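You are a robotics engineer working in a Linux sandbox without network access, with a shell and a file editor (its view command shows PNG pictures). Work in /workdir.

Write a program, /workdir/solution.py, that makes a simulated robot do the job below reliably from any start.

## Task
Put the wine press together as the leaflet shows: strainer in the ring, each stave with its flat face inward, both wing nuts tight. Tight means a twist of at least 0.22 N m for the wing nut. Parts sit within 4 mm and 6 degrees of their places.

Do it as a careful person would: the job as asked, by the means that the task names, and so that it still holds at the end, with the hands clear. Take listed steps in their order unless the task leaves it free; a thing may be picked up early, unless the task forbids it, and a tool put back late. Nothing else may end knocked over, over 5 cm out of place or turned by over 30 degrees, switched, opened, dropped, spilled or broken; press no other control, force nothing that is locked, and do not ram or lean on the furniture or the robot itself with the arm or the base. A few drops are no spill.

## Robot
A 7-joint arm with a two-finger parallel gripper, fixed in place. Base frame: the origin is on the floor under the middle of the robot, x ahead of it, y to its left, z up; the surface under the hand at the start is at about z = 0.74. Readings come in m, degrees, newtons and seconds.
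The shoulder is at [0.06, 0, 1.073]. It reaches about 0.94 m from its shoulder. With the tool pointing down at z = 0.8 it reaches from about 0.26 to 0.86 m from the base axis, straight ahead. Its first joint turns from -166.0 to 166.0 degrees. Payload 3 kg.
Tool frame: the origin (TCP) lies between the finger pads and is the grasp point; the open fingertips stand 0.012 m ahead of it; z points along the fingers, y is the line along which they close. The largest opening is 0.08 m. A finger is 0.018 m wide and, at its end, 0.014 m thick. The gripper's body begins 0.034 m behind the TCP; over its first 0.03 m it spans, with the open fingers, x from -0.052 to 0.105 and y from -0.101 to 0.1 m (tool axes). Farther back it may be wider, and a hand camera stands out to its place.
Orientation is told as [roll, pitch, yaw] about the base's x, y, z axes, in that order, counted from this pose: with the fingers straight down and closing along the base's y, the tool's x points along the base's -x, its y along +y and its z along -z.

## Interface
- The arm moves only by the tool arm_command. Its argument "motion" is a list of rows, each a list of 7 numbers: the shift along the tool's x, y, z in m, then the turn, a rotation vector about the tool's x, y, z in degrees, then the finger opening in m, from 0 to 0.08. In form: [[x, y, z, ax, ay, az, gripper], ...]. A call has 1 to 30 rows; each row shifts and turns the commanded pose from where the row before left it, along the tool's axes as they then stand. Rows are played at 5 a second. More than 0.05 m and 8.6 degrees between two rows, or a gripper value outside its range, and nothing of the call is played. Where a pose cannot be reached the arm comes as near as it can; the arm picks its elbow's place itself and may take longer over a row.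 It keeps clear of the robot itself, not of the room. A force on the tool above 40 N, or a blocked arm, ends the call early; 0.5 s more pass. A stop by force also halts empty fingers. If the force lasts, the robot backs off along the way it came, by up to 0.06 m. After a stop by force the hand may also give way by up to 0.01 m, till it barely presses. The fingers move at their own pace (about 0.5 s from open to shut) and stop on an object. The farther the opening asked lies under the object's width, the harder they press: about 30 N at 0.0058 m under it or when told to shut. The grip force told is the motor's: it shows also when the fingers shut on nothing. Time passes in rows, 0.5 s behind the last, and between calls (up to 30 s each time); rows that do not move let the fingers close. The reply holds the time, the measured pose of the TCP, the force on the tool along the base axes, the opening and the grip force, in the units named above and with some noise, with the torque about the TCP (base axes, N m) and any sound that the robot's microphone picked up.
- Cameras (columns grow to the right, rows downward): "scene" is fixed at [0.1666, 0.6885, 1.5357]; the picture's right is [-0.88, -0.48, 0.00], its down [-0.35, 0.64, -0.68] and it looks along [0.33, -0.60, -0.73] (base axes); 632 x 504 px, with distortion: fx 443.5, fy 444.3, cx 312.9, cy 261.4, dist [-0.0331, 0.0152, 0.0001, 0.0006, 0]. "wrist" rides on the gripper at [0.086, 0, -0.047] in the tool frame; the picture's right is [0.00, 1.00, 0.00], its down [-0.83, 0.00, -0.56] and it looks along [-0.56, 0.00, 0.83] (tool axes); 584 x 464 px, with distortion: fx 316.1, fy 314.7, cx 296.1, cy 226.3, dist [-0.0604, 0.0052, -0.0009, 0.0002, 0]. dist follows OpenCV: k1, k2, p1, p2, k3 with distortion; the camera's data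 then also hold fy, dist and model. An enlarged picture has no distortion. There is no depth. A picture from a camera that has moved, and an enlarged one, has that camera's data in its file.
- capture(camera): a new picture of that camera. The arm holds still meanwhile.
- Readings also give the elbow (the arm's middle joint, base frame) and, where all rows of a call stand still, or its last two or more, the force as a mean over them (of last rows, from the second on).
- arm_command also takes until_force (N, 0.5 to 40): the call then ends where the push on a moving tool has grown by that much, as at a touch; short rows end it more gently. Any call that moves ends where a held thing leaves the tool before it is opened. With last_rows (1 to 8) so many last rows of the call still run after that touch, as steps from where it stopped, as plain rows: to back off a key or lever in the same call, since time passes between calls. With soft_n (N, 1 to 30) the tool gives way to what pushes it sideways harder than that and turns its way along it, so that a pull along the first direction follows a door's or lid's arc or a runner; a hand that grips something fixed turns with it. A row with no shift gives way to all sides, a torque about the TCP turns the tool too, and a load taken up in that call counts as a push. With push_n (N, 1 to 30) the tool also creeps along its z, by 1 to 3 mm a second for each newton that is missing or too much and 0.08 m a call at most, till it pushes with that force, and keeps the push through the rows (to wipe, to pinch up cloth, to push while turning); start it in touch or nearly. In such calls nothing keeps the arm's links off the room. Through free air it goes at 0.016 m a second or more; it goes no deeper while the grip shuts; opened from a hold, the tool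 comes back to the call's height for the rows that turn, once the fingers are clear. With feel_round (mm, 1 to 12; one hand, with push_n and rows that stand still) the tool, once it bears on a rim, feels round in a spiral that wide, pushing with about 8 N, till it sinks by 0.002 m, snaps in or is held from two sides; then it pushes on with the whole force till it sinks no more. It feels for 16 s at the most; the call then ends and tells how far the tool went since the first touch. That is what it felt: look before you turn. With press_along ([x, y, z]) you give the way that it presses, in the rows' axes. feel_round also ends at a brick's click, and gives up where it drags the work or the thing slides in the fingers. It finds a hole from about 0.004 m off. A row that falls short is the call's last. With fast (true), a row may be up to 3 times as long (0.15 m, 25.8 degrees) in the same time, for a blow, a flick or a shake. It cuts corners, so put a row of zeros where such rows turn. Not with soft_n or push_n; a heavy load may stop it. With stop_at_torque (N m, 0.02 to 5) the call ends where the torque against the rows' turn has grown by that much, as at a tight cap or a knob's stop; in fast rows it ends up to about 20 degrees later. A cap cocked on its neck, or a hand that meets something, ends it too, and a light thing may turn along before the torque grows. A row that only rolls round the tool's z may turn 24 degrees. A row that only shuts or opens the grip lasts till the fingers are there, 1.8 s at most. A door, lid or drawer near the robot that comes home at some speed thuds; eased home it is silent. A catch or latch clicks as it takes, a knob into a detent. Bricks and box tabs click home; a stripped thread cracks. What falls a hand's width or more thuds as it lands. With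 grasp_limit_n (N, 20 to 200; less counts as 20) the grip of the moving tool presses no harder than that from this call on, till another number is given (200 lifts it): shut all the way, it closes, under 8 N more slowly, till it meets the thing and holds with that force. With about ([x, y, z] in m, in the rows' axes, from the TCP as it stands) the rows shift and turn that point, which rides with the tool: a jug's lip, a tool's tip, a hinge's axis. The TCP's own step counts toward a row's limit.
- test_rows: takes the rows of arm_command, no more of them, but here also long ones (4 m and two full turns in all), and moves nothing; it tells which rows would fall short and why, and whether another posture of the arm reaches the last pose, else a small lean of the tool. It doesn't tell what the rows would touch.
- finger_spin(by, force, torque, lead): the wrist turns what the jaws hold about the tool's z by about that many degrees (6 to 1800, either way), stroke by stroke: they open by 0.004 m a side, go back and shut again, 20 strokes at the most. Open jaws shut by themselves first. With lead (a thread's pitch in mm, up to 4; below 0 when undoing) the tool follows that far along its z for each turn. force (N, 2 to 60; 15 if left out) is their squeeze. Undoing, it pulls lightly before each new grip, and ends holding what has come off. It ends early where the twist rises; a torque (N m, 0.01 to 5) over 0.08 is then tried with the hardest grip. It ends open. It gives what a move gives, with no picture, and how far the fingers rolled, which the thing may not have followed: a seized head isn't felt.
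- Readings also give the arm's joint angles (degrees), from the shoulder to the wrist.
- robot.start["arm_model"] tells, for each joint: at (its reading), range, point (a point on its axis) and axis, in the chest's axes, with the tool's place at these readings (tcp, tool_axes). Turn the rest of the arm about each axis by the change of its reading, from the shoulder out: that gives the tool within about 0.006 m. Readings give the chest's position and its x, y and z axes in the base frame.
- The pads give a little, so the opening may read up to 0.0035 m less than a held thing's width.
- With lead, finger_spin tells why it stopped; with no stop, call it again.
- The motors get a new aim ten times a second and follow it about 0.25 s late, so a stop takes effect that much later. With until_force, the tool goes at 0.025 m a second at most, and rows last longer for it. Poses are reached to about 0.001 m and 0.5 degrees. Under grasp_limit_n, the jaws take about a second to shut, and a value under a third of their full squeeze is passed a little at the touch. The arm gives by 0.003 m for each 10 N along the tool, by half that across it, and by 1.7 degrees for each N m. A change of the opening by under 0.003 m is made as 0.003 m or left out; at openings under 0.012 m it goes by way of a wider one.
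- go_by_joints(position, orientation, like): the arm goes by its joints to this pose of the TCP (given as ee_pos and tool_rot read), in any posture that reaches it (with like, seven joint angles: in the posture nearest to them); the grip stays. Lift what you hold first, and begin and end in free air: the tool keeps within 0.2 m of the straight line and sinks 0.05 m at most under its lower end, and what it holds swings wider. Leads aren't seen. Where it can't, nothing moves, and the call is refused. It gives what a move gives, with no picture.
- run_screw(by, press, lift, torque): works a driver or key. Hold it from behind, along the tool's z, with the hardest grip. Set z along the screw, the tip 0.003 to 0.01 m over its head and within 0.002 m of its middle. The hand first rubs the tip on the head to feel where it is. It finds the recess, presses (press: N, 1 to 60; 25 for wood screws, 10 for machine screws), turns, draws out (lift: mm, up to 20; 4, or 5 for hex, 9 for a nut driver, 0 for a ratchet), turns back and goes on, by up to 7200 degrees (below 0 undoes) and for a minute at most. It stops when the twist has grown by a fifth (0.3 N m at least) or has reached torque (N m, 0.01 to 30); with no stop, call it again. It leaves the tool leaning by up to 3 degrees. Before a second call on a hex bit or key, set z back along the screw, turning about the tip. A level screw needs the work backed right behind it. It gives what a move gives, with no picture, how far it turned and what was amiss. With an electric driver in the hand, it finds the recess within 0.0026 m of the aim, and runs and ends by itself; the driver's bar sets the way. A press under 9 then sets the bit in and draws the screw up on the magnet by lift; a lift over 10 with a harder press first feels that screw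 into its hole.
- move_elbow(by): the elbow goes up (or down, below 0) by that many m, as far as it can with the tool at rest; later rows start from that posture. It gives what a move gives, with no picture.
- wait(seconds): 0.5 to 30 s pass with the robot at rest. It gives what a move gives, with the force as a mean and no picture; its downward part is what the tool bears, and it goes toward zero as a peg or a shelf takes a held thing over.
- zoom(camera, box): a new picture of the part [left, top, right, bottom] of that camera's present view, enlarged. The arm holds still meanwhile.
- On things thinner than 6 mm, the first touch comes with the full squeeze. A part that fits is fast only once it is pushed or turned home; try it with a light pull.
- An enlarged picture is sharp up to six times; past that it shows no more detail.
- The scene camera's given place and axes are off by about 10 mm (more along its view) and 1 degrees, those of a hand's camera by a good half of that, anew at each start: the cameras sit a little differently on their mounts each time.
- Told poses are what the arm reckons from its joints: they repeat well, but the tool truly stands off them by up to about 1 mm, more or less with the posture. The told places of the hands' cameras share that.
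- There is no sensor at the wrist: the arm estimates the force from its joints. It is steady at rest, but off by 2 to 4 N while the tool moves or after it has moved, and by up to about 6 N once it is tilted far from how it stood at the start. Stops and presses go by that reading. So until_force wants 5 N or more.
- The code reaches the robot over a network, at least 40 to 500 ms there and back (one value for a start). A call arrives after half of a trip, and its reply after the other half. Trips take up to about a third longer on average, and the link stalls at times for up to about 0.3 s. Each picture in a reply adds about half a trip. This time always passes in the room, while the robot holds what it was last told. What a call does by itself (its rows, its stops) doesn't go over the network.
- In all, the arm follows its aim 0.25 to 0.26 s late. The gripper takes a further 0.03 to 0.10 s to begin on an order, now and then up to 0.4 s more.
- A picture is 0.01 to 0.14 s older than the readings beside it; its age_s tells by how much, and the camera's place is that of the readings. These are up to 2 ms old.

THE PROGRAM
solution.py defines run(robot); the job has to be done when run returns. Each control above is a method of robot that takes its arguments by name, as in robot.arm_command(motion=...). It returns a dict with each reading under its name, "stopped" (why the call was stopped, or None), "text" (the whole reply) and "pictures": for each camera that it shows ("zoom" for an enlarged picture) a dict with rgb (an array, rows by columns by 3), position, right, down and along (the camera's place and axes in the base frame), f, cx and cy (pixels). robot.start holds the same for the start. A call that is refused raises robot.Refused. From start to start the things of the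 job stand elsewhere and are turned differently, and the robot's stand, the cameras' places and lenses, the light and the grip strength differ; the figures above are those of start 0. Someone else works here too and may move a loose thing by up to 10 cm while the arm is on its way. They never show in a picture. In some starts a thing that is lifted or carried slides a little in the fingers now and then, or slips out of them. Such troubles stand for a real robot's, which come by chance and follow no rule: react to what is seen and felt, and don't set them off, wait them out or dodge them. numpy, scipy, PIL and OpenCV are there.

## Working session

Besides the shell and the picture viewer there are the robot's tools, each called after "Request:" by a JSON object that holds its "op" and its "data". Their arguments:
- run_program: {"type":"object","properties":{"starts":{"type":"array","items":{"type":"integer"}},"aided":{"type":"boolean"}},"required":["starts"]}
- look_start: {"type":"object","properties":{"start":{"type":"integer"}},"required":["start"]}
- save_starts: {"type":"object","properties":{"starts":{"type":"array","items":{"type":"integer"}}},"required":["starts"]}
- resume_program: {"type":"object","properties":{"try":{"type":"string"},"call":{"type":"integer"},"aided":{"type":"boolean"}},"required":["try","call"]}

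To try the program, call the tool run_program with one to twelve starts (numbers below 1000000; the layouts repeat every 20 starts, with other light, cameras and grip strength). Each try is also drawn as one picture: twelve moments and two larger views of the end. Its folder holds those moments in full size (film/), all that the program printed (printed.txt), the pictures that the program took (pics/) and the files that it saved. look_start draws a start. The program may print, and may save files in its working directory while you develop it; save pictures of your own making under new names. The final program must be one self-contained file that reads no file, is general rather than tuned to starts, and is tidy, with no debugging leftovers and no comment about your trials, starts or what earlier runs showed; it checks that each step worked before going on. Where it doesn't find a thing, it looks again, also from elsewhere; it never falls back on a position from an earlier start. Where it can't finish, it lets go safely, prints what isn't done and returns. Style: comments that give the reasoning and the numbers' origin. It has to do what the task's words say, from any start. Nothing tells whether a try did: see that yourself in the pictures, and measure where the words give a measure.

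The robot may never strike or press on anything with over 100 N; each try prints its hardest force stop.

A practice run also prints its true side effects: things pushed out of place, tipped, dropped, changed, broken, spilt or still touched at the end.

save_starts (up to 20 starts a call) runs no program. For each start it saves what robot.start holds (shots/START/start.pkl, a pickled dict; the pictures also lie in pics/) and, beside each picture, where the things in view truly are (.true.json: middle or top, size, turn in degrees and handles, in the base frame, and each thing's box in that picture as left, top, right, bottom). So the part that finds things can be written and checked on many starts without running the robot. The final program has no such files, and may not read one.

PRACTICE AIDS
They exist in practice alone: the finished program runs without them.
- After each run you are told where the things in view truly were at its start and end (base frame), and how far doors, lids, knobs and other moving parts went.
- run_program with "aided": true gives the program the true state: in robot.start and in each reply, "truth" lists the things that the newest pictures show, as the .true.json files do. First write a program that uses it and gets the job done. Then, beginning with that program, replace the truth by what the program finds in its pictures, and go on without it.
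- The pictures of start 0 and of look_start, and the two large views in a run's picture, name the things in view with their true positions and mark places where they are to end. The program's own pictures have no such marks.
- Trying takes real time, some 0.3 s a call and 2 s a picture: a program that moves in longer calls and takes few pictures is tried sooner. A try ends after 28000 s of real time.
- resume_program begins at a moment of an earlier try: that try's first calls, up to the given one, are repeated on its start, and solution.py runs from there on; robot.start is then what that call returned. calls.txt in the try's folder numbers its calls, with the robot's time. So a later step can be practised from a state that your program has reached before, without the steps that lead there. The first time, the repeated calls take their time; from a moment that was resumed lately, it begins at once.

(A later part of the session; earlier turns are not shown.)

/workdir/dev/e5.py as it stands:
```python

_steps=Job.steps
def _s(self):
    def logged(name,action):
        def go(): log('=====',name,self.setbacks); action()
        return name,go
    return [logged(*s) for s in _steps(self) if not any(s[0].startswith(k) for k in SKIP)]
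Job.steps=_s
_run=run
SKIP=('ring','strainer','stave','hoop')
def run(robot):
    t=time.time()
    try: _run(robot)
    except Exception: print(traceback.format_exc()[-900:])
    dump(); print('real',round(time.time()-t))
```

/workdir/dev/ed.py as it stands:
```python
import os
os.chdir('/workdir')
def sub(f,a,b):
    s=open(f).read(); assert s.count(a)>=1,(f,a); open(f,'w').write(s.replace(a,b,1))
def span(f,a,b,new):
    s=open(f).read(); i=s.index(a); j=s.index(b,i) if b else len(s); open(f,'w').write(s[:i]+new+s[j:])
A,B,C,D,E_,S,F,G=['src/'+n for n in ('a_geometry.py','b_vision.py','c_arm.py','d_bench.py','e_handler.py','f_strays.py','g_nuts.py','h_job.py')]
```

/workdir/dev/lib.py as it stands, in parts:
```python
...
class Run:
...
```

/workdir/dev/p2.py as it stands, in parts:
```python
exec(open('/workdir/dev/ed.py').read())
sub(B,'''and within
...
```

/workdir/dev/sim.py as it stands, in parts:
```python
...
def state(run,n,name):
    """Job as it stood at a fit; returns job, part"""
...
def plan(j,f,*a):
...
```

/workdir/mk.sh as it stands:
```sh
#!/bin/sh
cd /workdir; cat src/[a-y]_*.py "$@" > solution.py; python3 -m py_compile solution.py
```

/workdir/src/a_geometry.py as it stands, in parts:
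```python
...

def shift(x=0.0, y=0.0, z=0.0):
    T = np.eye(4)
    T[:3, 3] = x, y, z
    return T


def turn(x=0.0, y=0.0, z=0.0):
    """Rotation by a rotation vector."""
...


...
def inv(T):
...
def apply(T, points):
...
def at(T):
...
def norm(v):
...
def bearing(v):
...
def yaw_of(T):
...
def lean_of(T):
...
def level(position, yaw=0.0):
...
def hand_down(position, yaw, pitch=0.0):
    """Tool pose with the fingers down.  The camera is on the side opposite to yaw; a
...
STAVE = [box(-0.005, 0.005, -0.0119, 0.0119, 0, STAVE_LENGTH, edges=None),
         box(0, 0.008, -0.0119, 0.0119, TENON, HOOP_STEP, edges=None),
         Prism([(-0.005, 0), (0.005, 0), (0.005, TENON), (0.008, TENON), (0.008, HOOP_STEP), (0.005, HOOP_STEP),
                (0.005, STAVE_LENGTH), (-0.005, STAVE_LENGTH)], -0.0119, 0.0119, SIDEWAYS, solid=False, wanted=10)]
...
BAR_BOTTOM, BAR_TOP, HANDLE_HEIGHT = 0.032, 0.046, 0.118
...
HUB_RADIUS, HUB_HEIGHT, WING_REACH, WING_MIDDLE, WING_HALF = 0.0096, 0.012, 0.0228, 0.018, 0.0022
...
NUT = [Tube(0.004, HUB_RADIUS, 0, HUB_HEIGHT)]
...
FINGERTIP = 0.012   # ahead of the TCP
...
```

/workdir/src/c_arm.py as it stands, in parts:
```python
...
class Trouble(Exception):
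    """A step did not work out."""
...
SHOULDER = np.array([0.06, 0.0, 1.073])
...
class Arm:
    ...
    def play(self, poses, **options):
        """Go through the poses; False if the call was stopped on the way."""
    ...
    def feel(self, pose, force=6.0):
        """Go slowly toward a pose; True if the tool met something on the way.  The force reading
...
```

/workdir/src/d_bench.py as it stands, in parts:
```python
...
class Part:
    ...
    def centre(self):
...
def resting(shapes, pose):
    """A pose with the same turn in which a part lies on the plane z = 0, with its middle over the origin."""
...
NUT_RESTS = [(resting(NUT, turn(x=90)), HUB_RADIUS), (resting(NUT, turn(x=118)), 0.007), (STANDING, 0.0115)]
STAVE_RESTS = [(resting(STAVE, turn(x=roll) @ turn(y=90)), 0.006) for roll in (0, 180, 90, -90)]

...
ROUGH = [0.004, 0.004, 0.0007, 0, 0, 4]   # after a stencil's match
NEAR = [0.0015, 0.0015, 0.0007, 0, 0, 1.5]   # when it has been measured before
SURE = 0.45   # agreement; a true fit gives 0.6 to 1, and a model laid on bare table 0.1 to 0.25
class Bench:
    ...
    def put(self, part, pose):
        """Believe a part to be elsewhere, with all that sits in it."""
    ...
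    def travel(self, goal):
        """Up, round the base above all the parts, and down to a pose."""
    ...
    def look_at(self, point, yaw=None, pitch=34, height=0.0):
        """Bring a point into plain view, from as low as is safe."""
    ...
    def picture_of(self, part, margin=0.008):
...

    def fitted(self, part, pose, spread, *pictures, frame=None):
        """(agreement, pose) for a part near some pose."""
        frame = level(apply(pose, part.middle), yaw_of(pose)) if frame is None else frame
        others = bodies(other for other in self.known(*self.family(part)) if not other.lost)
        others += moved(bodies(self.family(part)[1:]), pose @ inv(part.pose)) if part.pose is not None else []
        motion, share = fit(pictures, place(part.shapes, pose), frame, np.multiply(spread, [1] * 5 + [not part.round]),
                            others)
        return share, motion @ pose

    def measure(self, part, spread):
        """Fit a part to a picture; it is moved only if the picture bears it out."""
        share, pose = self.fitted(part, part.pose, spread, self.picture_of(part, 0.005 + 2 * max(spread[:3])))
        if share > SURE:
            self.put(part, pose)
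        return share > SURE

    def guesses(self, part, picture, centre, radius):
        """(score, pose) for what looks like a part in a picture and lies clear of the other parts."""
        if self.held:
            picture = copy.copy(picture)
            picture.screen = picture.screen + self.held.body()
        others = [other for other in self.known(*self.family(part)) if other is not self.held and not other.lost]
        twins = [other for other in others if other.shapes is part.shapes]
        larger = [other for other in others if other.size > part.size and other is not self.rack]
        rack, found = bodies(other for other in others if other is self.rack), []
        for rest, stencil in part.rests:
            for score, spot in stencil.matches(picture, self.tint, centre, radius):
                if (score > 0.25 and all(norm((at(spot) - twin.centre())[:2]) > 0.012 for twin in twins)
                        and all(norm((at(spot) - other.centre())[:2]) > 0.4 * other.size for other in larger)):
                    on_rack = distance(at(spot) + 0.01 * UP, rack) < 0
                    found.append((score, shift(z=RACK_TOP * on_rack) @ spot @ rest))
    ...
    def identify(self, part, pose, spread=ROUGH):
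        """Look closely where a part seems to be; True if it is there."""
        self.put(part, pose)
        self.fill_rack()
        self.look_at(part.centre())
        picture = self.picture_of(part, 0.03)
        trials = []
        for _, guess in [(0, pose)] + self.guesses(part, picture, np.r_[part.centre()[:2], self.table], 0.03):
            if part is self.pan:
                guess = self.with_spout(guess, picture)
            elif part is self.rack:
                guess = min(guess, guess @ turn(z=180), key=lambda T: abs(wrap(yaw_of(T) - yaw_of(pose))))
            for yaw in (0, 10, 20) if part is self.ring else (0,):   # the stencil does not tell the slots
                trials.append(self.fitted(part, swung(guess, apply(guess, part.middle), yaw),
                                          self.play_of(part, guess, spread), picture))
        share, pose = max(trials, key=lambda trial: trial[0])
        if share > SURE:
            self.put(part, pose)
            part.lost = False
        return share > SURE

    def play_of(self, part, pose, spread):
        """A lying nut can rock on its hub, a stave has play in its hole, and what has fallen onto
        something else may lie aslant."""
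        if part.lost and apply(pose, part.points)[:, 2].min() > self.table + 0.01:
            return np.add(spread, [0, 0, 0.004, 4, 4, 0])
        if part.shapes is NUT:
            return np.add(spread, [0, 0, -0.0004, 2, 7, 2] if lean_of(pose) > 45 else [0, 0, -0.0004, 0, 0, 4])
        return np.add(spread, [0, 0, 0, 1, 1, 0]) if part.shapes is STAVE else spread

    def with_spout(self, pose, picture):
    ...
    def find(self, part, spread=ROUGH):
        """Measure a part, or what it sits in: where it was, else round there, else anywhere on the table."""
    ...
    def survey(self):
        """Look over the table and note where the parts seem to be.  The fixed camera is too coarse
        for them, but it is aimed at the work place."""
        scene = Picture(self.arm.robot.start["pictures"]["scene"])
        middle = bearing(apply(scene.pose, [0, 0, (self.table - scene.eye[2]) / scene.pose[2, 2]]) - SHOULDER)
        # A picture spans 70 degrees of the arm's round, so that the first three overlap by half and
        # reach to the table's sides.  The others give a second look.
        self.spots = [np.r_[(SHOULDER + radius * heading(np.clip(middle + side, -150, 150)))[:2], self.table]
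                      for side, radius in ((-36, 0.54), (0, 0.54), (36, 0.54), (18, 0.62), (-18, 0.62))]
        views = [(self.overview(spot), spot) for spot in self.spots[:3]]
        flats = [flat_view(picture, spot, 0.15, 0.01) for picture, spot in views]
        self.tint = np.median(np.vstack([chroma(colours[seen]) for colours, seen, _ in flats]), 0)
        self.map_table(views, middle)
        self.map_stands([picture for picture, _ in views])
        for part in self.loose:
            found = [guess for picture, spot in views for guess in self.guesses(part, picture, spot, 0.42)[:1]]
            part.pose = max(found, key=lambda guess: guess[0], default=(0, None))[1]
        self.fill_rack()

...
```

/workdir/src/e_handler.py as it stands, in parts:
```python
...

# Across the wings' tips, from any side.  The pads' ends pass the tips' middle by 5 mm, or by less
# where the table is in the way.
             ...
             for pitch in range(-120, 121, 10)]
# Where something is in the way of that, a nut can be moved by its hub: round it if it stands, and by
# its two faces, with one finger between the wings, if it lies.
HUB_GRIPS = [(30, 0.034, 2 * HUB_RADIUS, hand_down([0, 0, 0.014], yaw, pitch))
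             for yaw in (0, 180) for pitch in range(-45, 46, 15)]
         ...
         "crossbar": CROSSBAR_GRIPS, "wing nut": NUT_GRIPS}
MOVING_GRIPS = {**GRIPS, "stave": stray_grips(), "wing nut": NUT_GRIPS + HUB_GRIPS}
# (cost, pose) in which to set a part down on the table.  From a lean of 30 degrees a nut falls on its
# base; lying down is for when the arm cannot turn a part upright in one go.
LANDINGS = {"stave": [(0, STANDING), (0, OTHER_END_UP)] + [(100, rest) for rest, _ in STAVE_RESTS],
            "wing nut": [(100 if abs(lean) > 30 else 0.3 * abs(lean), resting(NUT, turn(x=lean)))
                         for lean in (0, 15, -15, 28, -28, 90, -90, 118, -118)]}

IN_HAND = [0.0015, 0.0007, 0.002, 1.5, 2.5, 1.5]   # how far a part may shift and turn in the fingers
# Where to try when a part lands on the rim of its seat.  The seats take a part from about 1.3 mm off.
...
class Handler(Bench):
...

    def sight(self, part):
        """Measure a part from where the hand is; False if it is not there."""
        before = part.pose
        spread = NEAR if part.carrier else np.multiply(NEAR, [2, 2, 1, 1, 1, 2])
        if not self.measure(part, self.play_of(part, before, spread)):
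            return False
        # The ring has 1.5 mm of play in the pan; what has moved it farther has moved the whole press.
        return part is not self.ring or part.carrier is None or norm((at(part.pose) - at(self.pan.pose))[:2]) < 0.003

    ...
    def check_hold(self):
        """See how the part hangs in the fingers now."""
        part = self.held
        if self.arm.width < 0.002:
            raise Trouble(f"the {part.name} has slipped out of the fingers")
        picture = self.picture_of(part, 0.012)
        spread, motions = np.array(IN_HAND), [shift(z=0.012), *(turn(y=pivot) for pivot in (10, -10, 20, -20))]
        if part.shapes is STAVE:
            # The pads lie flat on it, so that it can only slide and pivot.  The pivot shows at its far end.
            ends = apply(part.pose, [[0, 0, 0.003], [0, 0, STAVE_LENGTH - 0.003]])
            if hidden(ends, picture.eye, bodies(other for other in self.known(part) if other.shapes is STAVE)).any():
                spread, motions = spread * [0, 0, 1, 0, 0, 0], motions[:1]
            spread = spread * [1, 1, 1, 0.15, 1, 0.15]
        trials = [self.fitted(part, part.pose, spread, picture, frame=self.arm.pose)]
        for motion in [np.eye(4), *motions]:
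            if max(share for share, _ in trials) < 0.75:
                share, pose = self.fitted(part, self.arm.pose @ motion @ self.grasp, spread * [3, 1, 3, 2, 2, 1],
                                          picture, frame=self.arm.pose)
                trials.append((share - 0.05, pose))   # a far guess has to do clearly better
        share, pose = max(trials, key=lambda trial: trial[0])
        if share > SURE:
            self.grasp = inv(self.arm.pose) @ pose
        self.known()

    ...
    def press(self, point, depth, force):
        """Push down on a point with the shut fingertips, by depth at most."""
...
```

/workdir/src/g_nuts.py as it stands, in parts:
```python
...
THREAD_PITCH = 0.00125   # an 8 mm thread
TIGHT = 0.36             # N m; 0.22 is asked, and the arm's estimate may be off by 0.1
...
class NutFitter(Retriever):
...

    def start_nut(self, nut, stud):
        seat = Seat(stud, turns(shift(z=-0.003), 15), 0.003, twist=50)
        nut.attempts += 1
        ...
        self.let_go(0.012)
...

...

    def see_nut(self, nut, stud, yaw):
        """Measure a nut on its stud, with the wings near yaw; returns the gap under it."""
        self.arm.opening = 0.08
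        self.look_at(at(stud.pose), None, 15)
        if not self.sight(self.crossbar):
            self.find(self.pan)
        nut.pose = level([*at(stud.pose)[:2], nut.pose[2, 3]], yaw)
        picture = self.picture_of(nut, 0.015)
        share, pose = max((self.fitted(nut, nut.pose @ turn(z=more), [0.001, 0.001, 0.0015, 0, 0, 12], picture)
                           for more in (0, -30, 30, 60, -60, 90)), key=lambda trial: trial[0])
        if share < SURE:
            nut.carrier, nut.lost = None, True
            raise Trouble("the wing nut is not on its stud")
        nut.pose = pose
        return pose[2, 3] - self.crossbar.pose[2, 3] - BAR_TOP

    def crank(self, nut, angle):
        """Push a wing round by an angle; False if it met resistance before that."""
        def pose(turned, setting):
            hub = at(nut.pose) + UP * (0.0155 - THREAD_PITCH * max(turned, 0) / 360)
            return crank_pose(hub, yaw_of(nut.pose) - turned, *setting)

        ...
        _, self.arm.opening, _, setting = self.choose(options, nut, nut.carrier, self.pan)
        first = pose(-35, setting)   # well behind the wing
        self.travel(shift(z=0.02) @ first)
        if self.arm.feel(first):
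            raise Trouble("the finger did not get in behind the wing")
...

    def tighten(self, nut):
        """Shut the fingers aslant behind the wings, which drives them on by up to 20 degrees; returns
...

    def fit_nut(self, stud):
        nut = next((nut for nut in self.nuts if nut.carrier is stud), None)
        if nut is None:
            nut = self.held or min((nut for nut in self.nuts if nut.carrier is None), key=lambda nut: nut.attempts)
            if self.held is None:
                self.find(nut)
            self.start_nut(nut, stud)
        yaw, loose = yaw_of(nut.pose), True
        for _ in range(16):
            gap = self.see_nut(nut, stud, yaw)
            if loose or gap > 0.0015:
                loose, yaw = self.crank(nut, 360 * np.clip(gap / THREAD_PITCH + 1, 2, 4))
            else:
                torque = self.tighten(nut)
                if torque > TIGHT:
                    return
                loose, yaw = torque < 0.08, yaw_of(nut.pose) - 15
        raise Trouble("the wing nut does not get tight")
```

View /workdir/runs/027_start6/film.png

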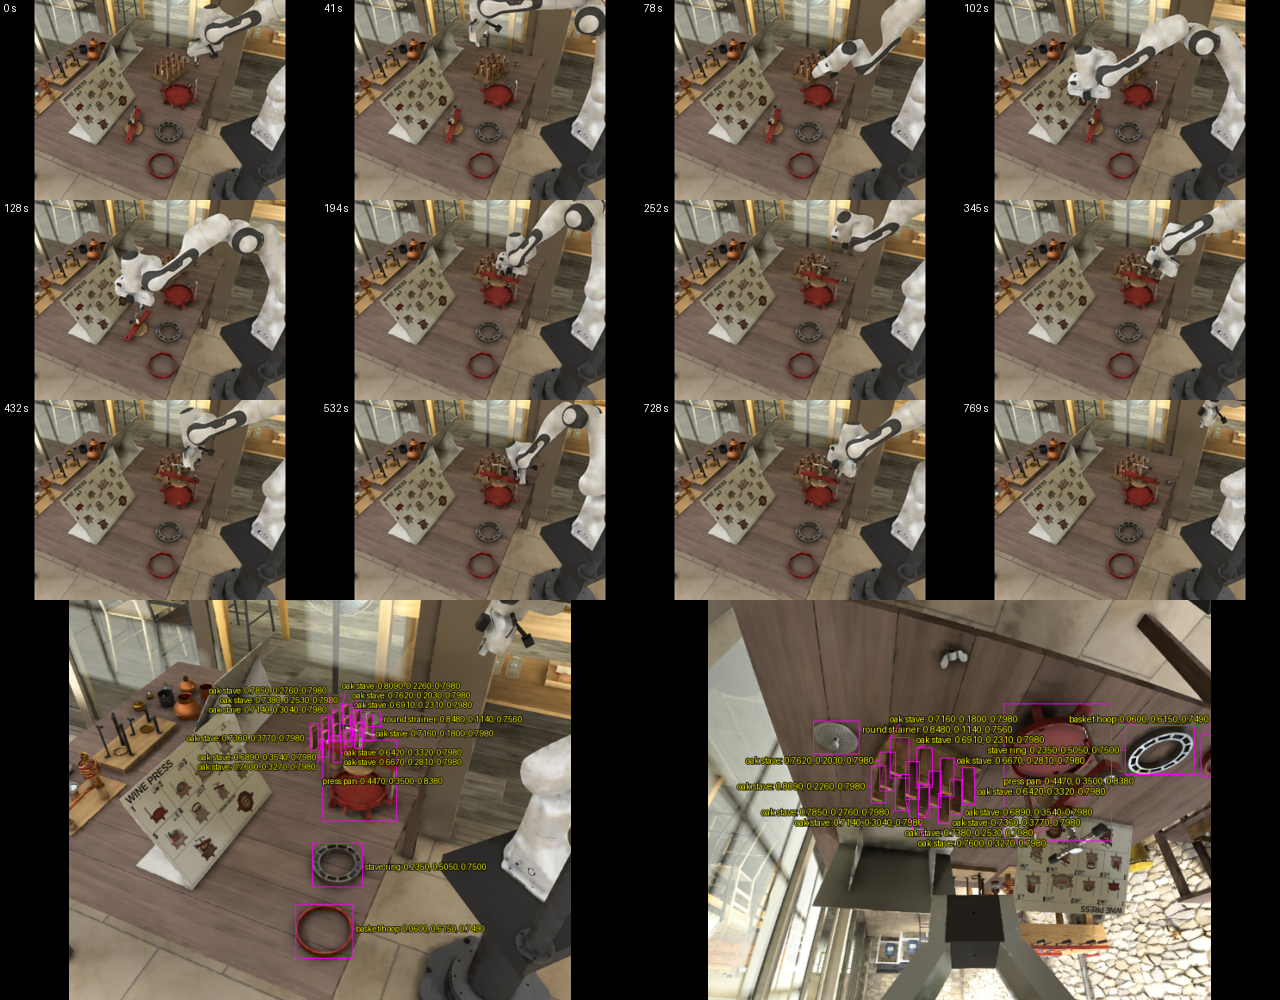

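```bash
cd /workdir && awk '/===== wing nut 1 0/{f=1} f' runs/027_start6/log.txt | cut -c1-190 | sed -n '85,175p' | grep -E "fit|see_nut|crank"
```

```text
 310.7   fit 100_wingnut pic 45  0.34 [-2.7  8.3  0. ][ 0.  -1.  -3.9] [[0.5606 0.1002 0.7432] yaw -4.3 lean 15.0]
 310.7   fit 101_wingnut pic 45  0.75 [ 0.5 -0.8 -0. ][ 0.   0.  -2.2] [[0.5609 0.0965 0.7402] yaw -13.0 lean 0.0]
 310.7   fit 102_wingnut pic 45  0.24 [-2.   1.  -0.2][ -0.7 -12.4   4.9] [[0.5579 0.1018 0.7542] yaw 4.6 lean 117.1]
 310.7   fit 103_wingnut pic 45  0.36 [ 1.3 -6.  -0.1][-0.4 12.6  1.5] [[0.5466 0.0855 0.7497] yaw 164.8 lean 89.4]
 310.7   fit 104_wingnut pic 45  0.18 [ 1.1 -4.  -0. ][-0.1 -1.2 -0.4] [[0.5818 0.0855 0.7498] yaw -65.7 lean 89.9]
 310.7   fit 105_wingnut pic 45  0.24 [ 5.1  1.  -0.4][-1.2  7.9  4.8] [[0.5452 0.1004 0.754 ] yaw 139.2 lean 116.2]
 310.7   fit 106_wingnut pic 45  0.21 [-1.  -1.5 -0. ][-0.   3.6  0.4] [[0.5829 0.098  0.7498] yaw -123.6 lean 90.0]
 317.6   fit 107_pan pic 46  0.76 [-0.7 -0.4  0.1][ 0.   0.  -0.3] [[0.4594 0.3457 0.7395] yaw -136.5 lean 0.0]
 317.6   fit 108_rack pic 46  0.93 [-0.3 -1.3 -0.3][0.  0.  0.2] [[0.7273 0.2782 0.7398] yaw 26.2 lean 0.0]
 317.6   fit 109_wingnut pic 47  0.67 [ 0.1 -0.1 -0. ][ 0.   0.  -0.4] [[0.5611 0.0965 0.7402] yaw -13.4 lean 0.0]
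 323.8   fit 110_wingnut pic 48  0.85 [ 0.6  0.4 -0.3][0.  0.  0.2] [[0.5617 0.0969 0.7398] yaw -13.2 lean 0.0]
 336.8   fit 111_wingnut pic 49 HELD 0.89 [ 0.5  0.2 -1.7][-0.1 -0.3 -1. ] [[0.3848 0.274  1.0186] yaw 12.8 lean 0.4]
 336.8   fit 112_pan pic 50  0.91 [0.2 0.6 0.2][ 0.  0. -0.] [[0.4603 0.3467 0.7397] yaw -136.2 lean 0.0]
 336.8   fit 113_crossbar pic 51  0.74 [-0.1  1.3 -0.1][ 0. -0. -0.] [[0.4597 0.3472 0.8798] yaw 43.7 lean 0.1]
 336.8   fit 114_stud pic 52  0.8 [0.  0.7 0. ][ 0.  0. -0.] [[0.385  0.2749 0.9354] yaw -136.2 lean 0.0]
 344.1   fit 115_wingnut pic 53 HELD 0.87 [-0.1  0.2 -0.1][-0.1  0.1 -0.5] [[0.3848 0.2752 0.9424] yaw 13.3 lean 0.2]
 344.1   fit 116_crossbar pic 54  0.96 [ 0.1  0.1 -0. ][ 0.  -0.  -0.1] [[0.4598 0.3473 0.8798] yaw 43.6 lean 0.1]
 344.1   fit 117_stud pic 55  0.8 [-0.3  0.7  0. ][ 0.  0. -0.] [[0.3848 0.2756 0.9354] yaw -136.2 lean 0.0]
 365.1   fit 118_crossbar pic 56  0.79 [-0.3 -0.6 -0.6][-0.   0.   0.1] [[0.4595 0.3467 0.8792] yaw 43.6 lean 0.1]
 365.1   fit 119_wingnut pic 57  0.78 [ 0.1 -1.4 -1.1][0.  0.  1.8] [[0.3848 0.2742 0.933 ] yaw -34.9 lean 0.0]
 365.1   fit 120_wingnut pic 57  0.51 [ 0.1 -1.1 -2.2][0.  0.  3.1] [[0.3849 0.2745 0.9319] yaw -63.5 lean 0.0]
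 365.1   fit 121_wingnut pic 57  0.43 [ 0.1 -1.1 -2.2][0.  0.  0.1] [[0.3849 0.2745 0.9319] yaw -6.6 lean 0.0]
 365.1   fit 122_wingnut pic 57  0.39 [ 0.1 -1.1 -2.1][0.  0.  2.9] [[0.3849 0.2745 0.932 ] yaw 26.2 lean 0.0]
 365.1   fit 123_wingnut pic 57  0.51 [ 0.1 -1.1 -2.2][ 0.  0. 32.] [[0.3849 0.2745 0.932 ] yaw -64.6 lean 0.0]
 365.1   fit 124_wingnut pic 57  0.44 [ 0.1 -1.1 -2.1][0.  0.  9.6] [[0.3849 0.2745 0.932 ] yaw 62.9 lean 0.0]
 365.1 see_nut wing nut 4s 0.007813295927601424
 401.7 crank wing nut 34s (True, np.float64(-754.9070106511562))
 405.4   fit 125_crossbar pic 58  0.84 [-0.1 -0.2  0.4][-0.   0.   0.1] [[0.4594 0.3465 0.8796] yaw 43.7 lean 0.1]
 405.4   fit 126_wingnut pic 59  0.78 [-0.2 -1.8 -4.2][ 0.  0. -7.] [[0.3846 0.2738 0.9288] yaw -41.9 lean 0.0]
 405.4   fit 127_wingnut pic 59  0.8 [-0.5 -2.  -3.3][ 0.   0.  22.9] [[0.3843 0.2736 0.9298] yaw -42.0 lean 0.0]
 405.4   fit 128_wingnut pic 59  0.48 [-0.5 -1.9 -3.3][  0.    0.  -15.2] [[0.3843 0.2737 0.9298] yaw -20.1 lean 0.0]
 405.4   fit 129_wingnut pic 59  0.46 [ 0.1 -1.6 -5.5][ 0.   0.  -0.2] [[0.3849 0.274  0.9276] yaw 24.9 lean 0.0]
 405.4   fit 130_wingnut pic 59  0.52 [ 0.1 -1.6 -5.6][ 0.   0.  -4.8] [[0.3849 0.2741 0.9274] yaw -99.7 lean 0.0]
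 405.4   fit 131_wingnut pic 59  0.52 [ 0.2 -1.6 -5.7][ 0.   0.  22.1] [[0.385  0.274  0.9274] yaw 77.2 lean 0.0]
 405.4 see_nut wing nut 4s 0.004137629794298367
 429.5 crank wing nut 21s (False, np.float64(-1061.9592185733704))
 433.1   fit 132_crossbar pic 60  0.8 [-0.4 -0.4  0.2][-0.   0.   0.5] [[0.459  0.3461 0.8798] yaw 44.2 lean 0.1]
 433.1   fit 133_wingnut pic 61  0.8 [-0.  -3.1 -2.1][ 0.   0.  -7.9] [[0.3847 0.2726 0.9276] yaw 10.2 lean 0.0]
 433.1   fit 134_wingnut pic 61  0.76 [ 0.3 -2.7 -4. ][ 0.   0.  21.8] [[0.385  0.2729 0.9258] yaw 9.8 lean 0.0]
 433.1   fit 135_wingnut pic 61  0.48 [ 0.3 -2.6 -3.8][  0.    0.  -14.6] [[0.3851 0.273  0.926 ] yaw 33.4 lean 0.0]
 433.1   fit 136_wingnut pic 61  0.53 [ 0.3 -2.6 -4.1][ 0.   0.  -9.4] [[0.3851 0.273  0.9257] yaw 68.7 lean 0.0]
 433.1   fit 137_wingnut pic 61  0.46 [-0.  -2.8 -3.5][0. 0. 1.] [[0.3848 0.2729 0.9263] yaw -41.0 lean 0.0]
 433.1   fit 138_wingnut pic 61  0.44 [ 0.3 -2.7 -4. ][ 0.   0.  -9.6] [[0.385  0.2729 0.9257] yaw 98.5 lean 0.0]
 433.1 see_nut wing nut 4s 0.0018343725519340132
 446.8 crank wing nut 10s (False, np.float64(10.19057000166861))
 451.3   fit 139_crossbar pic 62  0.79 [-0.2 -0.6 -0.4][-0.   0.   0.7] [[0.4588 0.3455 0.8794] yaw 44.9 lean 0.1]
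 451.3   fit 140_wingnut pic 63  0.36 [ 2.  -1.5 -1. ][  0.   0. -10.] [[0.3868 0.2741 0.9266] yaw 0.2 lean 0.0]
 451.3   fit 141_wingnut pic 63  0.34 [ 1.7 -1.8 -0.4][ 0.   0.  20.3] [[0.3865 0.2738 0.9272] yaw 0.5 lean 0.0]
 451.3   fit 142_wingnut pic 63  0.28 [ 1.8 -1.8  0.1][ 0.   0.  -6.2] [[0.3866 0.2738 0.9277] yaw 33.9 lean 0.0]
 451.3   fit 143_wingnut pic 63  0.28 [ 1.9 -1.7  0. ][  0.    0.  -15.3] [[0.3867 0.2739 0.9277] yaw 54.9 lean 0.0]
 451.3   fit 144_wingnut pic 63  0.32 [-0.6  0.9  0.4][  0.    0.  -15.7] [[0.3841 0.2765 0.928 ] yaw -65.6 lean 0.0]
 451.3   fit 145_wingnut pic 63  0.31 [ 1.6 -1.7  0.2][ 0.   0.  16.2] [[0.3864 0.2739 0.9278] yaw 116.4 lean 0.0]
 451.3 !! see_nut the wing nut is not on its stud
```

```bash
cd /workdir && mkdir -p bak/ctx5 && cp src/*.py bak/ctx5/ && cat > /tmp/e1.py <<'EOF'
exec(open('/workdir/dev/ed.py').read())
span(E_,"# Across the wings' tips, from any side.","# Where something is in the way of that",'''
def lying_nut_grip(tilt, yaw, pitch, gap):
    """Across the tips of a nut that lies so tilted.  One tip may rest on the table, so the pads' lowest
    corner goes right under the tips, to a gap above the table."""
    rest, hand = resting(NUT, turn(x=tilt)), hand_down([0, 0, 0], yaw, pitch)
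    side = 1 if hand[2, 0] < 0 else -1
    lowest, under = apply(hand, [[side * x, 0, FINGERTIP] for x in (0.009, 0.005 + 0.004 * abs(pitch) / 45)])
    tips = apply(rest, [0, 0, WING_MIDDLE])
    return inv(rest) @ shift(*(tips - under)[:2], gap - lowest[2]) @ hand


# Across the wings' tips.  On a standing nut the pads' ends pass the tips' middle by 5.5 mm.
NUT_GRIPS = [(0, 0.058, 2 * WING_REACH, hand_down([0, 0, WING_MIDDLE], yaw, pitch) @ shift(z=-0.0065))
             for yaw in (90, -90) for pitch in range(-60, 61, 10)]
LYING_NUT_GRIPS = [(cost + abs(tilt) - 90, 0.058, 2 * WING_REACH, lying_nut_grip(tilt, yaw, pitch, gap))
                   for tilt in (90, -90, 118, -118) for cost, gap in ((0, 0.0013), (8, 0.0022)) for yaw in (90, -90)
                   for pitch in (0, 12, -12, 22, -22, 30, -30, 40, -40)]
''')
sub(E_,'''"wing nut": NUT_GRIPS + HUB_GRIPS}''','''"wing nut": NUT_GRIPS + LYING_NUT_GRIPS + HUB_GRIPS}''')
span(E_,'''            "wing nut": [(100 if abs(lean)''','IN_HAND =','''            "wing nut": [(cost, resting(NUT, turn(x=sign * tilt))) for cost, tilt in NUT_LANDINGS for sign in (1, -1)]}

''')
sub(E_,'''# (cost, pose) in which to set a part down on the table.  From a lean of 30 degrees a nut falls on its
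# base; lying down is for when the arm cannot turn a part upright in one go.
''','''# (cost, pose) in which to set a part down on the table.  Lying down is for when the arm cannot turn
# it upright in one go.  A nut falls back on its base from a tilt of up to 40 degrees.
NUT_LANDINGS = [(0, 0), (5, 15), (10, 28), (100, 90), (200, 118)]
''')
sub(E_,'''        if part.shapes is STAVE:
            # The pads lie flat''','''        if part.shapes is NUT:
            motions += [self.grasp @ turn(z=rock) @ inv(self.grasp) for rock in (NUT_ROCK, -NUT_ROCK)]
        elif part.shapes is STAVE:
            # The pads lie flat''')
sub(D,'''STAVE_RESTS =''','''NUT_ROCK = 18   # on its hub it can roll so far to either side, until a wing touches
STAVE_RESTS =''')

span(F,"    def sight(self, part):","    def start_nut",'''    def fitted(self, part, pose, spread, *pictures, frame=None):
        """However a lying nut has rocked, it is noted as level.  The fingers have to take it level, or
        the lower one would meet the table."""
        if part not in self.nuts or part is self.held or lean_of(pose) < 45:
            return super().fitted(part, pose, spread, *pictures, frame=frame)
        trial = functools.partial(super().fitted, part)
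        share, pose = max((trial(pose @ turn(z=rock), spread, *pictures)
                           for rock in ((0, NUT_ROCK, -NUT_ROCK) if lean_of(pose) < 105 else (0,))), key=first)
        return share, pose @ turn(z=np.degrees(np.arctan(-pose[2, 0] / pose[2, 1])))

    def identify(self, part, pose, spread=ROUGH):
        found = super().identify(part, pose, spread)
        if found and part in self.nuts:
            part.carrier = next((stud for stud in self.studs if norm(at(stud.pose) - at(part.pose)) < 0.015), None)
        return found

    def sight_press(self):
        """Turning a nut can shift the whole press.  Its crossbar shows best, and has under 1 mm of play."""
        share, pose = self.fitted(self.crossbar, self.crossbar.pose, np.multiply(NEAR, [2, 2, 0.5, 1, 1, 1]),
                                  self.picture_of(self.crossbar))
        if share > SURE:
            self.put(self.pan, pose @ inv(self.crossbar.pose) @ self.pan.pose)
        return share > SURE

    def sight(self, part):
        if part in self.studs:   # alone it has too few edges to be told from its own thread
            return self.sight_press() and self.measure(part, [0.001, 0.001, 0, 0, 0, 0])
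        return super().sight(part)

''')
span(F,"    def see_nut(","    def crank(",'''    def see_nut(self, nut, stud, yaw):
        """Measure a nut on its stud, with the wings near yaw; returns the gap under it."""
        self.arm.opening = 0.08
        for side, pitch in ((None, 15), (70, 5), (-70, 5)):
            self.look_at(at(stud.pose), side and side + bearing(at(stud.pose) - SHOULDER), pitch)
            if not self.sight_press():
                self.find(self.pan)
                continue
            top = self.crossbar.pose[2, 3] + BAR_TOP
            nut.pose = level([*at(stud.pose)[:2], nut.pose[2, 3]], yaw)
            picture = self.picture_of(nut, 0.015)
            share, pose = max((self.fitted(nut, shift(z=lift) @ nut.pose @ turn(z=more), [0.001] * 3 + [0, 0, 12], picture)
                               for more in (0, -30, 30, 60, -60, 90) for lift in (0, (top - nut.pose[2, 3]) / 2)),
                              key=first)
            if share > 0.6:   # with one wing right and the other wrong, a fit reaches 0.55
                nut.pose, stud.pose = pose, shift(*(at(pose) - at(stud.pose))[:2]) @ stud.pose
                return pose[2, 3] - top
        nut.carrier, nut.lost = None, True
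        raise Trouble("the wing nut is not on its stud")

''')
span(F,"    def fit_nut(",None,'''    def fit_nut(self, stud):
        nut = self.held or min((nut for nut in self.nuts if nut.carrier in (None, stud)),
                               key=lambda nut: (nut.carrier is None, not nut.lost, nut.attempts))
        if self.held is None and nut.carrier is None:
            self.find(nut)
        if nut.carrier is None:
            self.start_nut(nut, stud)
        elif nut.carrier is not stud:
            raise Trouble("the wing nut is on the other stud")
        yaw, loose = yaw_of(nut.pose), True
        for _ in range(16):
            gap = self.see_nut(nut, stud, yaw)
            # The gap is seen to a millimetre or so; for the rest, what the finger has felt counts.
            if loose or gap > 0.003:
                loose, yaw = self.crank(nut, 360 * np.clip(gap / THREAD_PITCH + 1, 2, 4))
            else:
                torque = self.tighten(nut)
                if torque > TIGHT:
                    return
                loose, yaw = torque < 0.08, yaw_of(nut.pose) - 15
        raise Trouble("the wing nut does not get tight")
''')
sub(F,'''        first = pose(-35, setting)   # well behind the wing
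        self.travel(shift(z=0.02) @ first)
        if self.arm.feel(first):''','''        start = pose(-35, setting)   # well behind the wing
        self.travel(shift(z=0.02) @ start)
        if self.arm.feel(start):''')
sub(A,'''def shift(x=0.0''','''def first(trial):
    """The key by which (merit, pose) pairs are compared."""
    return trial[0]


def shift(x=0.0''')
import re
for f in (D,E_,S,F,G):
    s=open(f).read(); s=s.replace("key=lambda trial: trial[0]","key=first").replace("key=lambda guess: guess[0]","key=first"); open(f,'w').write(s)
EOF
python3 /tmp/e1.py && grep -n "first" src/*.py | grep -v "key=first" | head -30; cat dev/t14.py | head -30
```

```text
src/a_geometry.py:29:def first(trial):
src/a_geometry.py:175:        first, last = self.between_ends(P, D)
src/a_geometry.py:178:        return (np.maximum(first, np.where(rate < 0, cross, 0).max(1))
src/a_geometry.py:204:        first, last = self.between_ends(P, D)
src/a_geometry.py:206:        nearest = np.clip(-(P[:, :2] * D[:, :2]).sum(1) / speed, first, last)
src/a_geometry.py:207:        r_first, r_near, r_last = (norm(P[:, :2] + t[:, None] * D[:, :2]) for t in (first, nearest, last))
src/a_geometry.py:208:        return (first < last) & (r_near < self.outer - SKIN) & (np.maximum(r_first, r_last) > self.inner + SKIN)
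src/a_geometry.py:276:# Ring: twelve slots, the first on x.  Of bright metal only the top face shows, since the
src/c_arm.py:122:        for first in range(0, len(poses), 30):
src/c_arm.py:123:            part = poses[first:first + 30]
src/d_bench.py:369:    # -- first steps
src/d_bench.py:376:        # A picture spans 70 degrees of the arm's round, so that the first three overlap by half and
src/h_job.py:64:        """A fallen stave goes first, since it is in the way; if it cannot be got at, it waits until the rack
src/h_job.py:65:        is emptier.  Of those in the rack the far ones go first, while the near ones need not be reached over."""
from sim import *
R=Run('025_start15'); n=[f[0] for f in R.fits if f[1]=='stave' and abs(f[2][0,3]-0.2706)<.11 and abs(lean_of(f[2])-90)<3 and f[2][2,3]<.75][0]
j,p=state('025_start15',n,'stave'); print(n,p.centre(),j.table)
c=p.centre()*[1,1,0]+[0,0,j.table]
for k,(rest,_) in enumerate(STAVE_RESTS[:3]):
  for yaw in range(0,360,45):
    p.pose=level(c,yaw+bearing(c-SHOULDER))@rest
    print(k,yaw,end=''); plan(j,j.set_down,p)
```

```bash
cd /workdir && sed -i 's/key=first/key=by_merit/g; s/^def first(trial)/def by_merit(trial)/' src/*.py && python3 - <<'EOF'
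exec(open('/workdir/dev/ed.py').read())
sub(E_,"for x in (0.009, 0.005 + 0.004 * abs(pitch) / 45)])","for x in (0.009, 0.009 * np.tanh(abs(pitch) / 22))])")
EOF
cat > dev/t15.py <<'EOF'
from sim import *
R=Run('027_start6'); n=[f[0] for f in R.fits if f[1]=='wing nut' and f[3]>.6 and f[0]>38][0]
j,p=state('027_start6',n,'wing nut'); print(n,p.centre(),j.table)
c=np.array([.56,.09,j.table])
for k,(rest,_) in enumerate(NUT_RESTS[:2]):
  for yaw in range(0,360,45):
    p.pose=level(c,yaw+bearing(c-SHOULDER))@rest
    print(k,yaw,end=''); plan(j,j.set_down,p)
EOF
cd dev && time python3 t15.py
```

```text
40 [0.5645 0.0933 0.7501] 0.7394207883039073
0 0  options 13320 1.3 s cost 5 open 0.058 [[0.51, 90.42, 22.0, 0.16], [0.51, 79.44, -52.1, 9.71]]
0 45  options 13320 1.2 s cost 5 open 0.058 [[0.51, 135.29, 15.48, 15.64], [0.51, 79.44, -52.1, 9.71]]
0 90  options 13320 1.2 s cost 5 open 0.058 [[0.51, 180.0, 0.0, 22.0], [0.51, 79.44, -52.1, 9.71]]
0 135  options 13320 1.7 s cost 10 open 0.058 [[0.51, 44.47, -28.02, 28.55], [0.51, -70.29, -20.71, -7.42]]
0 180  options 13320 1.8 s cost 10 open 0.058 [[0.51, 89.24, -40.0, 0.53], [0.51, -70.29, -20.71, -7.42]]
0 225  options 13320 1.4 s cost 5 open 0.058 [[0.51, -45.3, -15.64, -15.48], [0.51, -9.9, 9.11, 52.21]]
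0 270  options 13320 1.3 s cost 10 open 0.058 [[0.5, 0.0, -0.0, -12.0], [0.51, 79.67, -49.19, 8.96]]
0 315  options 13320 1.1 s cost 5 open 0.058 [[0.51, 45.3, 15.64, -15.48], [0.51, -9.9, 9.11, 52.21]]
1 0  options 11016 10.0 s cost 128 open 0.058 [[0.51, 90.55, 0.0, 0.0], [0.51, 110.21, -26.28, -9.67], [0.51, -70.0, 28.19, 10.26]]
1 45  options 11016 8.4 s cost 128 open 0.058 [[0.51, 135.39, 0.0, 0.0], [0.51, 110.21, -26.28, -9.67], [0.51, -70.0, 28.19, 10.26]]
1 90  options 11016 7.9 s cost 128 open 0.058 [[0.51, 180.0, 0.0, 0.0], [0.51, 110.21, -26.28, -9.67], [0.51, -70.0, 28.19, 10.26]]
1 135  options 11016 6.3 s cost 128 open 0.058 [[0.51, 44.76, -8.45, 8.52], [0.51, -70.05, -15.04, -5.46], [0.51, -70.0, 28.19, 10.26]]
1 180  options 11016 9.2 s cost 128 open 0.058 [[0.51, 89.66, -12.0, 0.07], [0.51, -70.05, -15.04, -5.46], [0.51, -70.0, 28.19, 10.26]]
1 225  options 11016 7.6 s cost 128 open 0.058 [[0.51, 134.76, -8.52, -8.45], [0.51, -70.05, -15.04, -5.46], [0.51, -70.0, 28.19, 10.26]]
1 270  options 11016 2.4 s cost 128 open 0.058 [[0.51, 180.0, 0.0, -12.0], [0.51, -70.05, -15.04, -5.46], [0.51, -70.0, 28.19, 10.26]]
1 315  options 11016 5.1 s cost 128 open 0.058 [[0.5, 45.39, 0.0, -0.0], [0.51, 110.21, -26.28, -9.67], [0.51, -70.0, 28.19, 10.26]]
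real	1m23.987s
user	1m22.655s
sys	0m0.178s
```

```bash
cd /workdir && cat > dev/t16.py <<'EOF'
from sim import *
R=Run('027_start15'); fs=[f for f in R.fits if f[1]=='wing nut' and f[3]>.6 and f[2][0,3]>.82]
n=fs[0][0]
j,p=state('027_start15',n,'wing nut'); p.pose=fs[0][2]; print(n,p.centre(),lean_of(p.pose),j.table,at(j.rack.pose),yaw_of(j.rack.pose))
p.pose=p.pose @ turn(z=np.degrees(np.arctan(-p.pose[2, 0] / p.pose[2, 1])))
plan(j,j.set_down,p)
for s in j.staves: s.pose=None
plan(j,j.set_down,p)
EOF
cd dev && python3 t16.py; cd .. && sed -i "s/^SKIP=.*/SKIP=()/" dev/e5.py && ./mk.sh dev/dbg.py dev/e5.py
```

```text
31 [0.8274 0.1141 0.7502] 89.95180650217122 0.7401865299001543 [0.7094 0.2341 0.7403] 44.618818956581826
  stuck 13320 13.6
  options 13320 1.6 s cost 10 open 0.058 [[0.77, -10.33, -2.14, -11.76], [0.51, 23.87, -20.23, 45.72]]
```

Request:
{"op": "run_program", "data": {"starts": [0,6]}}

```text
start 0: the program ran to its end; ended at 3060 s after 2418 calls; force stops 0; side effects: none; picture: runs/028_start0/film.png
truly, at the start (base frame, m): press pan middle [0.504, -0.05, 0.838], turned 21.0 degrees; stave ring middle [0.352, 0.17, 0.75], turned -94.0 degrees; round strainer middle [0.288, -0.254, 0.756], turned 176.0 degrees; oak stave middle [0.46, -0.297, 0.798], turned -162.0 degrees; oak stave middle [0.477, -0.35, 0.798], turned -162.0 degrees; oak stave middle [0.495, -0.403, 0.798], turned -162.0 degrees; oak stave middle [0.512, -0.457, 0.798], turned -162.0 degrees; oak stave middle [0.509, -0.281, 0.798], turned -162.0 degrees; oak stave middle [0.527, -0.334, 0.798], turned -162.0 degrees; oak stave middle [0.544, -0.387, 0.798], turned -162.0 degrees; oak stave middle [0.561, -0.44, 0.798], turned -162.0 degrees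; oak stave middle [0.559, -0.265, 0.798], turned -162.0 degrees; oak stave middle [0.576, -0.318, 0.798], turned -162.0 degrees; oak stave middle [0.593, -0.371, 0.798], turned -162.0 degrees; oak stave middle [0.611, -0.424, 0.798], turned -162.0 degrees; basket hoop middle [0.388, 0.365, 0.749], turned -66.0 degrees
truly, at the end (base frame, m): press pan middle [0.504, -0.05, 0.838], turned 21.0 degrees; stave ring middle [0.501, -0.039, 0.795], turned -130.0 degrees; round strainer middle [0.5, -0.039, 0.801], turned -106.0 degrees; oak stave middle [0.521, -0.094, 0.842], turned -70.0 degrees; oak stave middle [0.464, -0.084, 0.842], turned -130.0 degrees; oak stave middle [0.456, -0.002, 0.842], turned 140.0 degrees; oak stave middle [0.538, 0.006, 0.842], turned 51.0 degrees; oak stave middle [0.491, -0.097, 0.842], turned -100.0 degrees; oak stave middle [0.443, -0.03, 0.842], turned 170.0 degrees; oak stave middle [0.51, 0.019, 0.842], turned 80.0 degrees; oak stave middle [0.558, -0.049, 0.842], turned -10.0 degrees; oak stave middle [0.446, -0.06, 0.842], turned -160.0 degrees; oak stave middle [0.48, 0.015, 0.842], turned 110.0 degrees; oak stave middle [0.556, -0.019, 0.842], turned 20.0 degrees; oak stave middle [0.546, -0.077, 0.842], turned -40.0 degrees; basket hoop middle [0.367, 0.367, 0.749], turned 112.0 degrees
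strainer: the arm did not get to its aim (stopped in row 3: the held thing left the tool; the commanded pose is now the measured one)
hoop: the hoop cannot be brought to its place
hoop: the arm did not get to its aim (stopped in row 4: the held thing left the tool; the commanded pose is now the measured one)
hoop: the hoop cannot be brought to its place
hoop: the arm did not get to its aim (stopped in row 3: the held thing left the tool; the commanded pose is now the measured one)
hoop: the arm did not get to its aim (stopped in row 10: the held thing left the tool; the commanded pose is now the measured one)
hoop: the hoop cannot be brought to its place
hoop: the arm did not get to its aim (stopped in row 5: the held thing left the tool; the commanded pose is now the measured one)
hoop: the hoop cannot be brought to its place
hoop: the arm did not get to its aim (stopped in row 6: the held thing left the tool; the commanded pose is now the measured one)
hoop: the hoop cannot be brought to its place
Not done: hoop, crossbar, wing nut 1, wing nut 2
real 2925

start 6: the program ran to its end; ended at 3385 s after 2721 calls; force stops 0; side effects: none; picture: runs/028_start6/film.png
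truly, at the start (base frame, m): press pan middle [0.451, 0.355, 0.838], turned -136.0 degrees; stave ring middle [0.235, 0.505, 0.75], turned 112.0 degrees; round strainer middle [0.848, 0.114, 0.756], turned -29.0 degrees; oak stave middle [0.642, 0.332, 0.798], turned -154.0 degrees; oak stave middle [0.667, 0.281, 0.798], turned -154.0 degrees; oak stave middle [0.691, 0.231, 0.798], turned -154.0 degrees; oak stave middle [0.716, 0.18, 0.798], turned -154.0 degrees; oak stave middle [0.689, 0.354, 0.798], turned -154.0 degrees; oak stave middle [0.714, 0.304, 0.798], turned -154.0 degrees; oak stave middle [0.738, 0.253, 0.798], turned -154.0 degrees; oak stave middle [0.762, 0.203, 0.798], turned -154.0 degrees; oak stave middle [0.736, 0.377, 0.798], turned -154.0 degrees; oak stave middle [0.76, 0.327, 0.798], turned -154.0 degrees; oak stave middle [0.785, 0.276, 0.798], turned -154.0 degrees; oak stave middle [0.809, 0.226, 0.798], turned -154.0 degrees; basket hoop middle [0.06, 0.615, 0.749], turned -24.0 degrees
truly, at the end (base frame, m): press pan middle [0.451, 0.355, 0.838], turned -136.0 degrees; stave ring middle [0.46, 0.345, 0.795], turned 44.0 degrees; round strainer middle [0.46, 0.346, 0.801], turned -15.0 degrees; oak stave middle [0.444, 0.289, 0.842], turned -105.0 degrees; oak stave middle [0.418, 0.304, 0.842], turned -135.0 degrees; oak stave middle [0.403, 0.331, 0.842], turned -166.0 degrees; oak stave middle [0.419, 0.387, 0.842], turned 135.0 degrees; oak stave middle [0.403, 0.361, 0.842], turned 164.0 degrees; oak stave middle [0.445, 0.402, 0.842], turned 104.0 degrees; oak stave middle [0.476, 0.402, 0.842], turned 75.0 degrees; oak stave middle [0.516, 0.36, 0.842], turned 15.0 degrees; oak stave middle [0.502, 0.386, 0.842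], turned 45.0 degrees; oak stave middle [0.516, 0.33, 0.842], turned -15.0 degrees; oak stave middle [0.501, 0.304, 0.842], turned -45.0 degrees; basket hoop middle [0.166, 0.5, 0.749], turned -173.0 degrees; press crossbar middle [0.333, 0.67, 0.803], turned 148.0 degrees
stave 10: the arm did not get to its aim (stopped in row 4: the held thing left the tool; the commanded pose is now the measured one)
hoop: the hoop cannot be brought to its place
hoop: the arm did not get to its aim (stopped in row 4: the held thing left the tool; the commanded pose is now the measured one)
hoop: the hoop cannot be brought to its place
hoop: the hoop cannot be brought to its place
hoop: the hoop cannot be brought to its place
hoop: the hoop cannot be brought to its place
hoop: the hoop cannot be brought to its place
hoop: the arm did not get to its aim (stopped in row 3: the held thing left the tool; the commanded pose is now the measured one)
hoop: the hoop cannot be brought to its place
hoop: the hoop cannot be brought to its place
Not done: hoop, crossbar, wing nut 1, wing nut 2
real 3253
```

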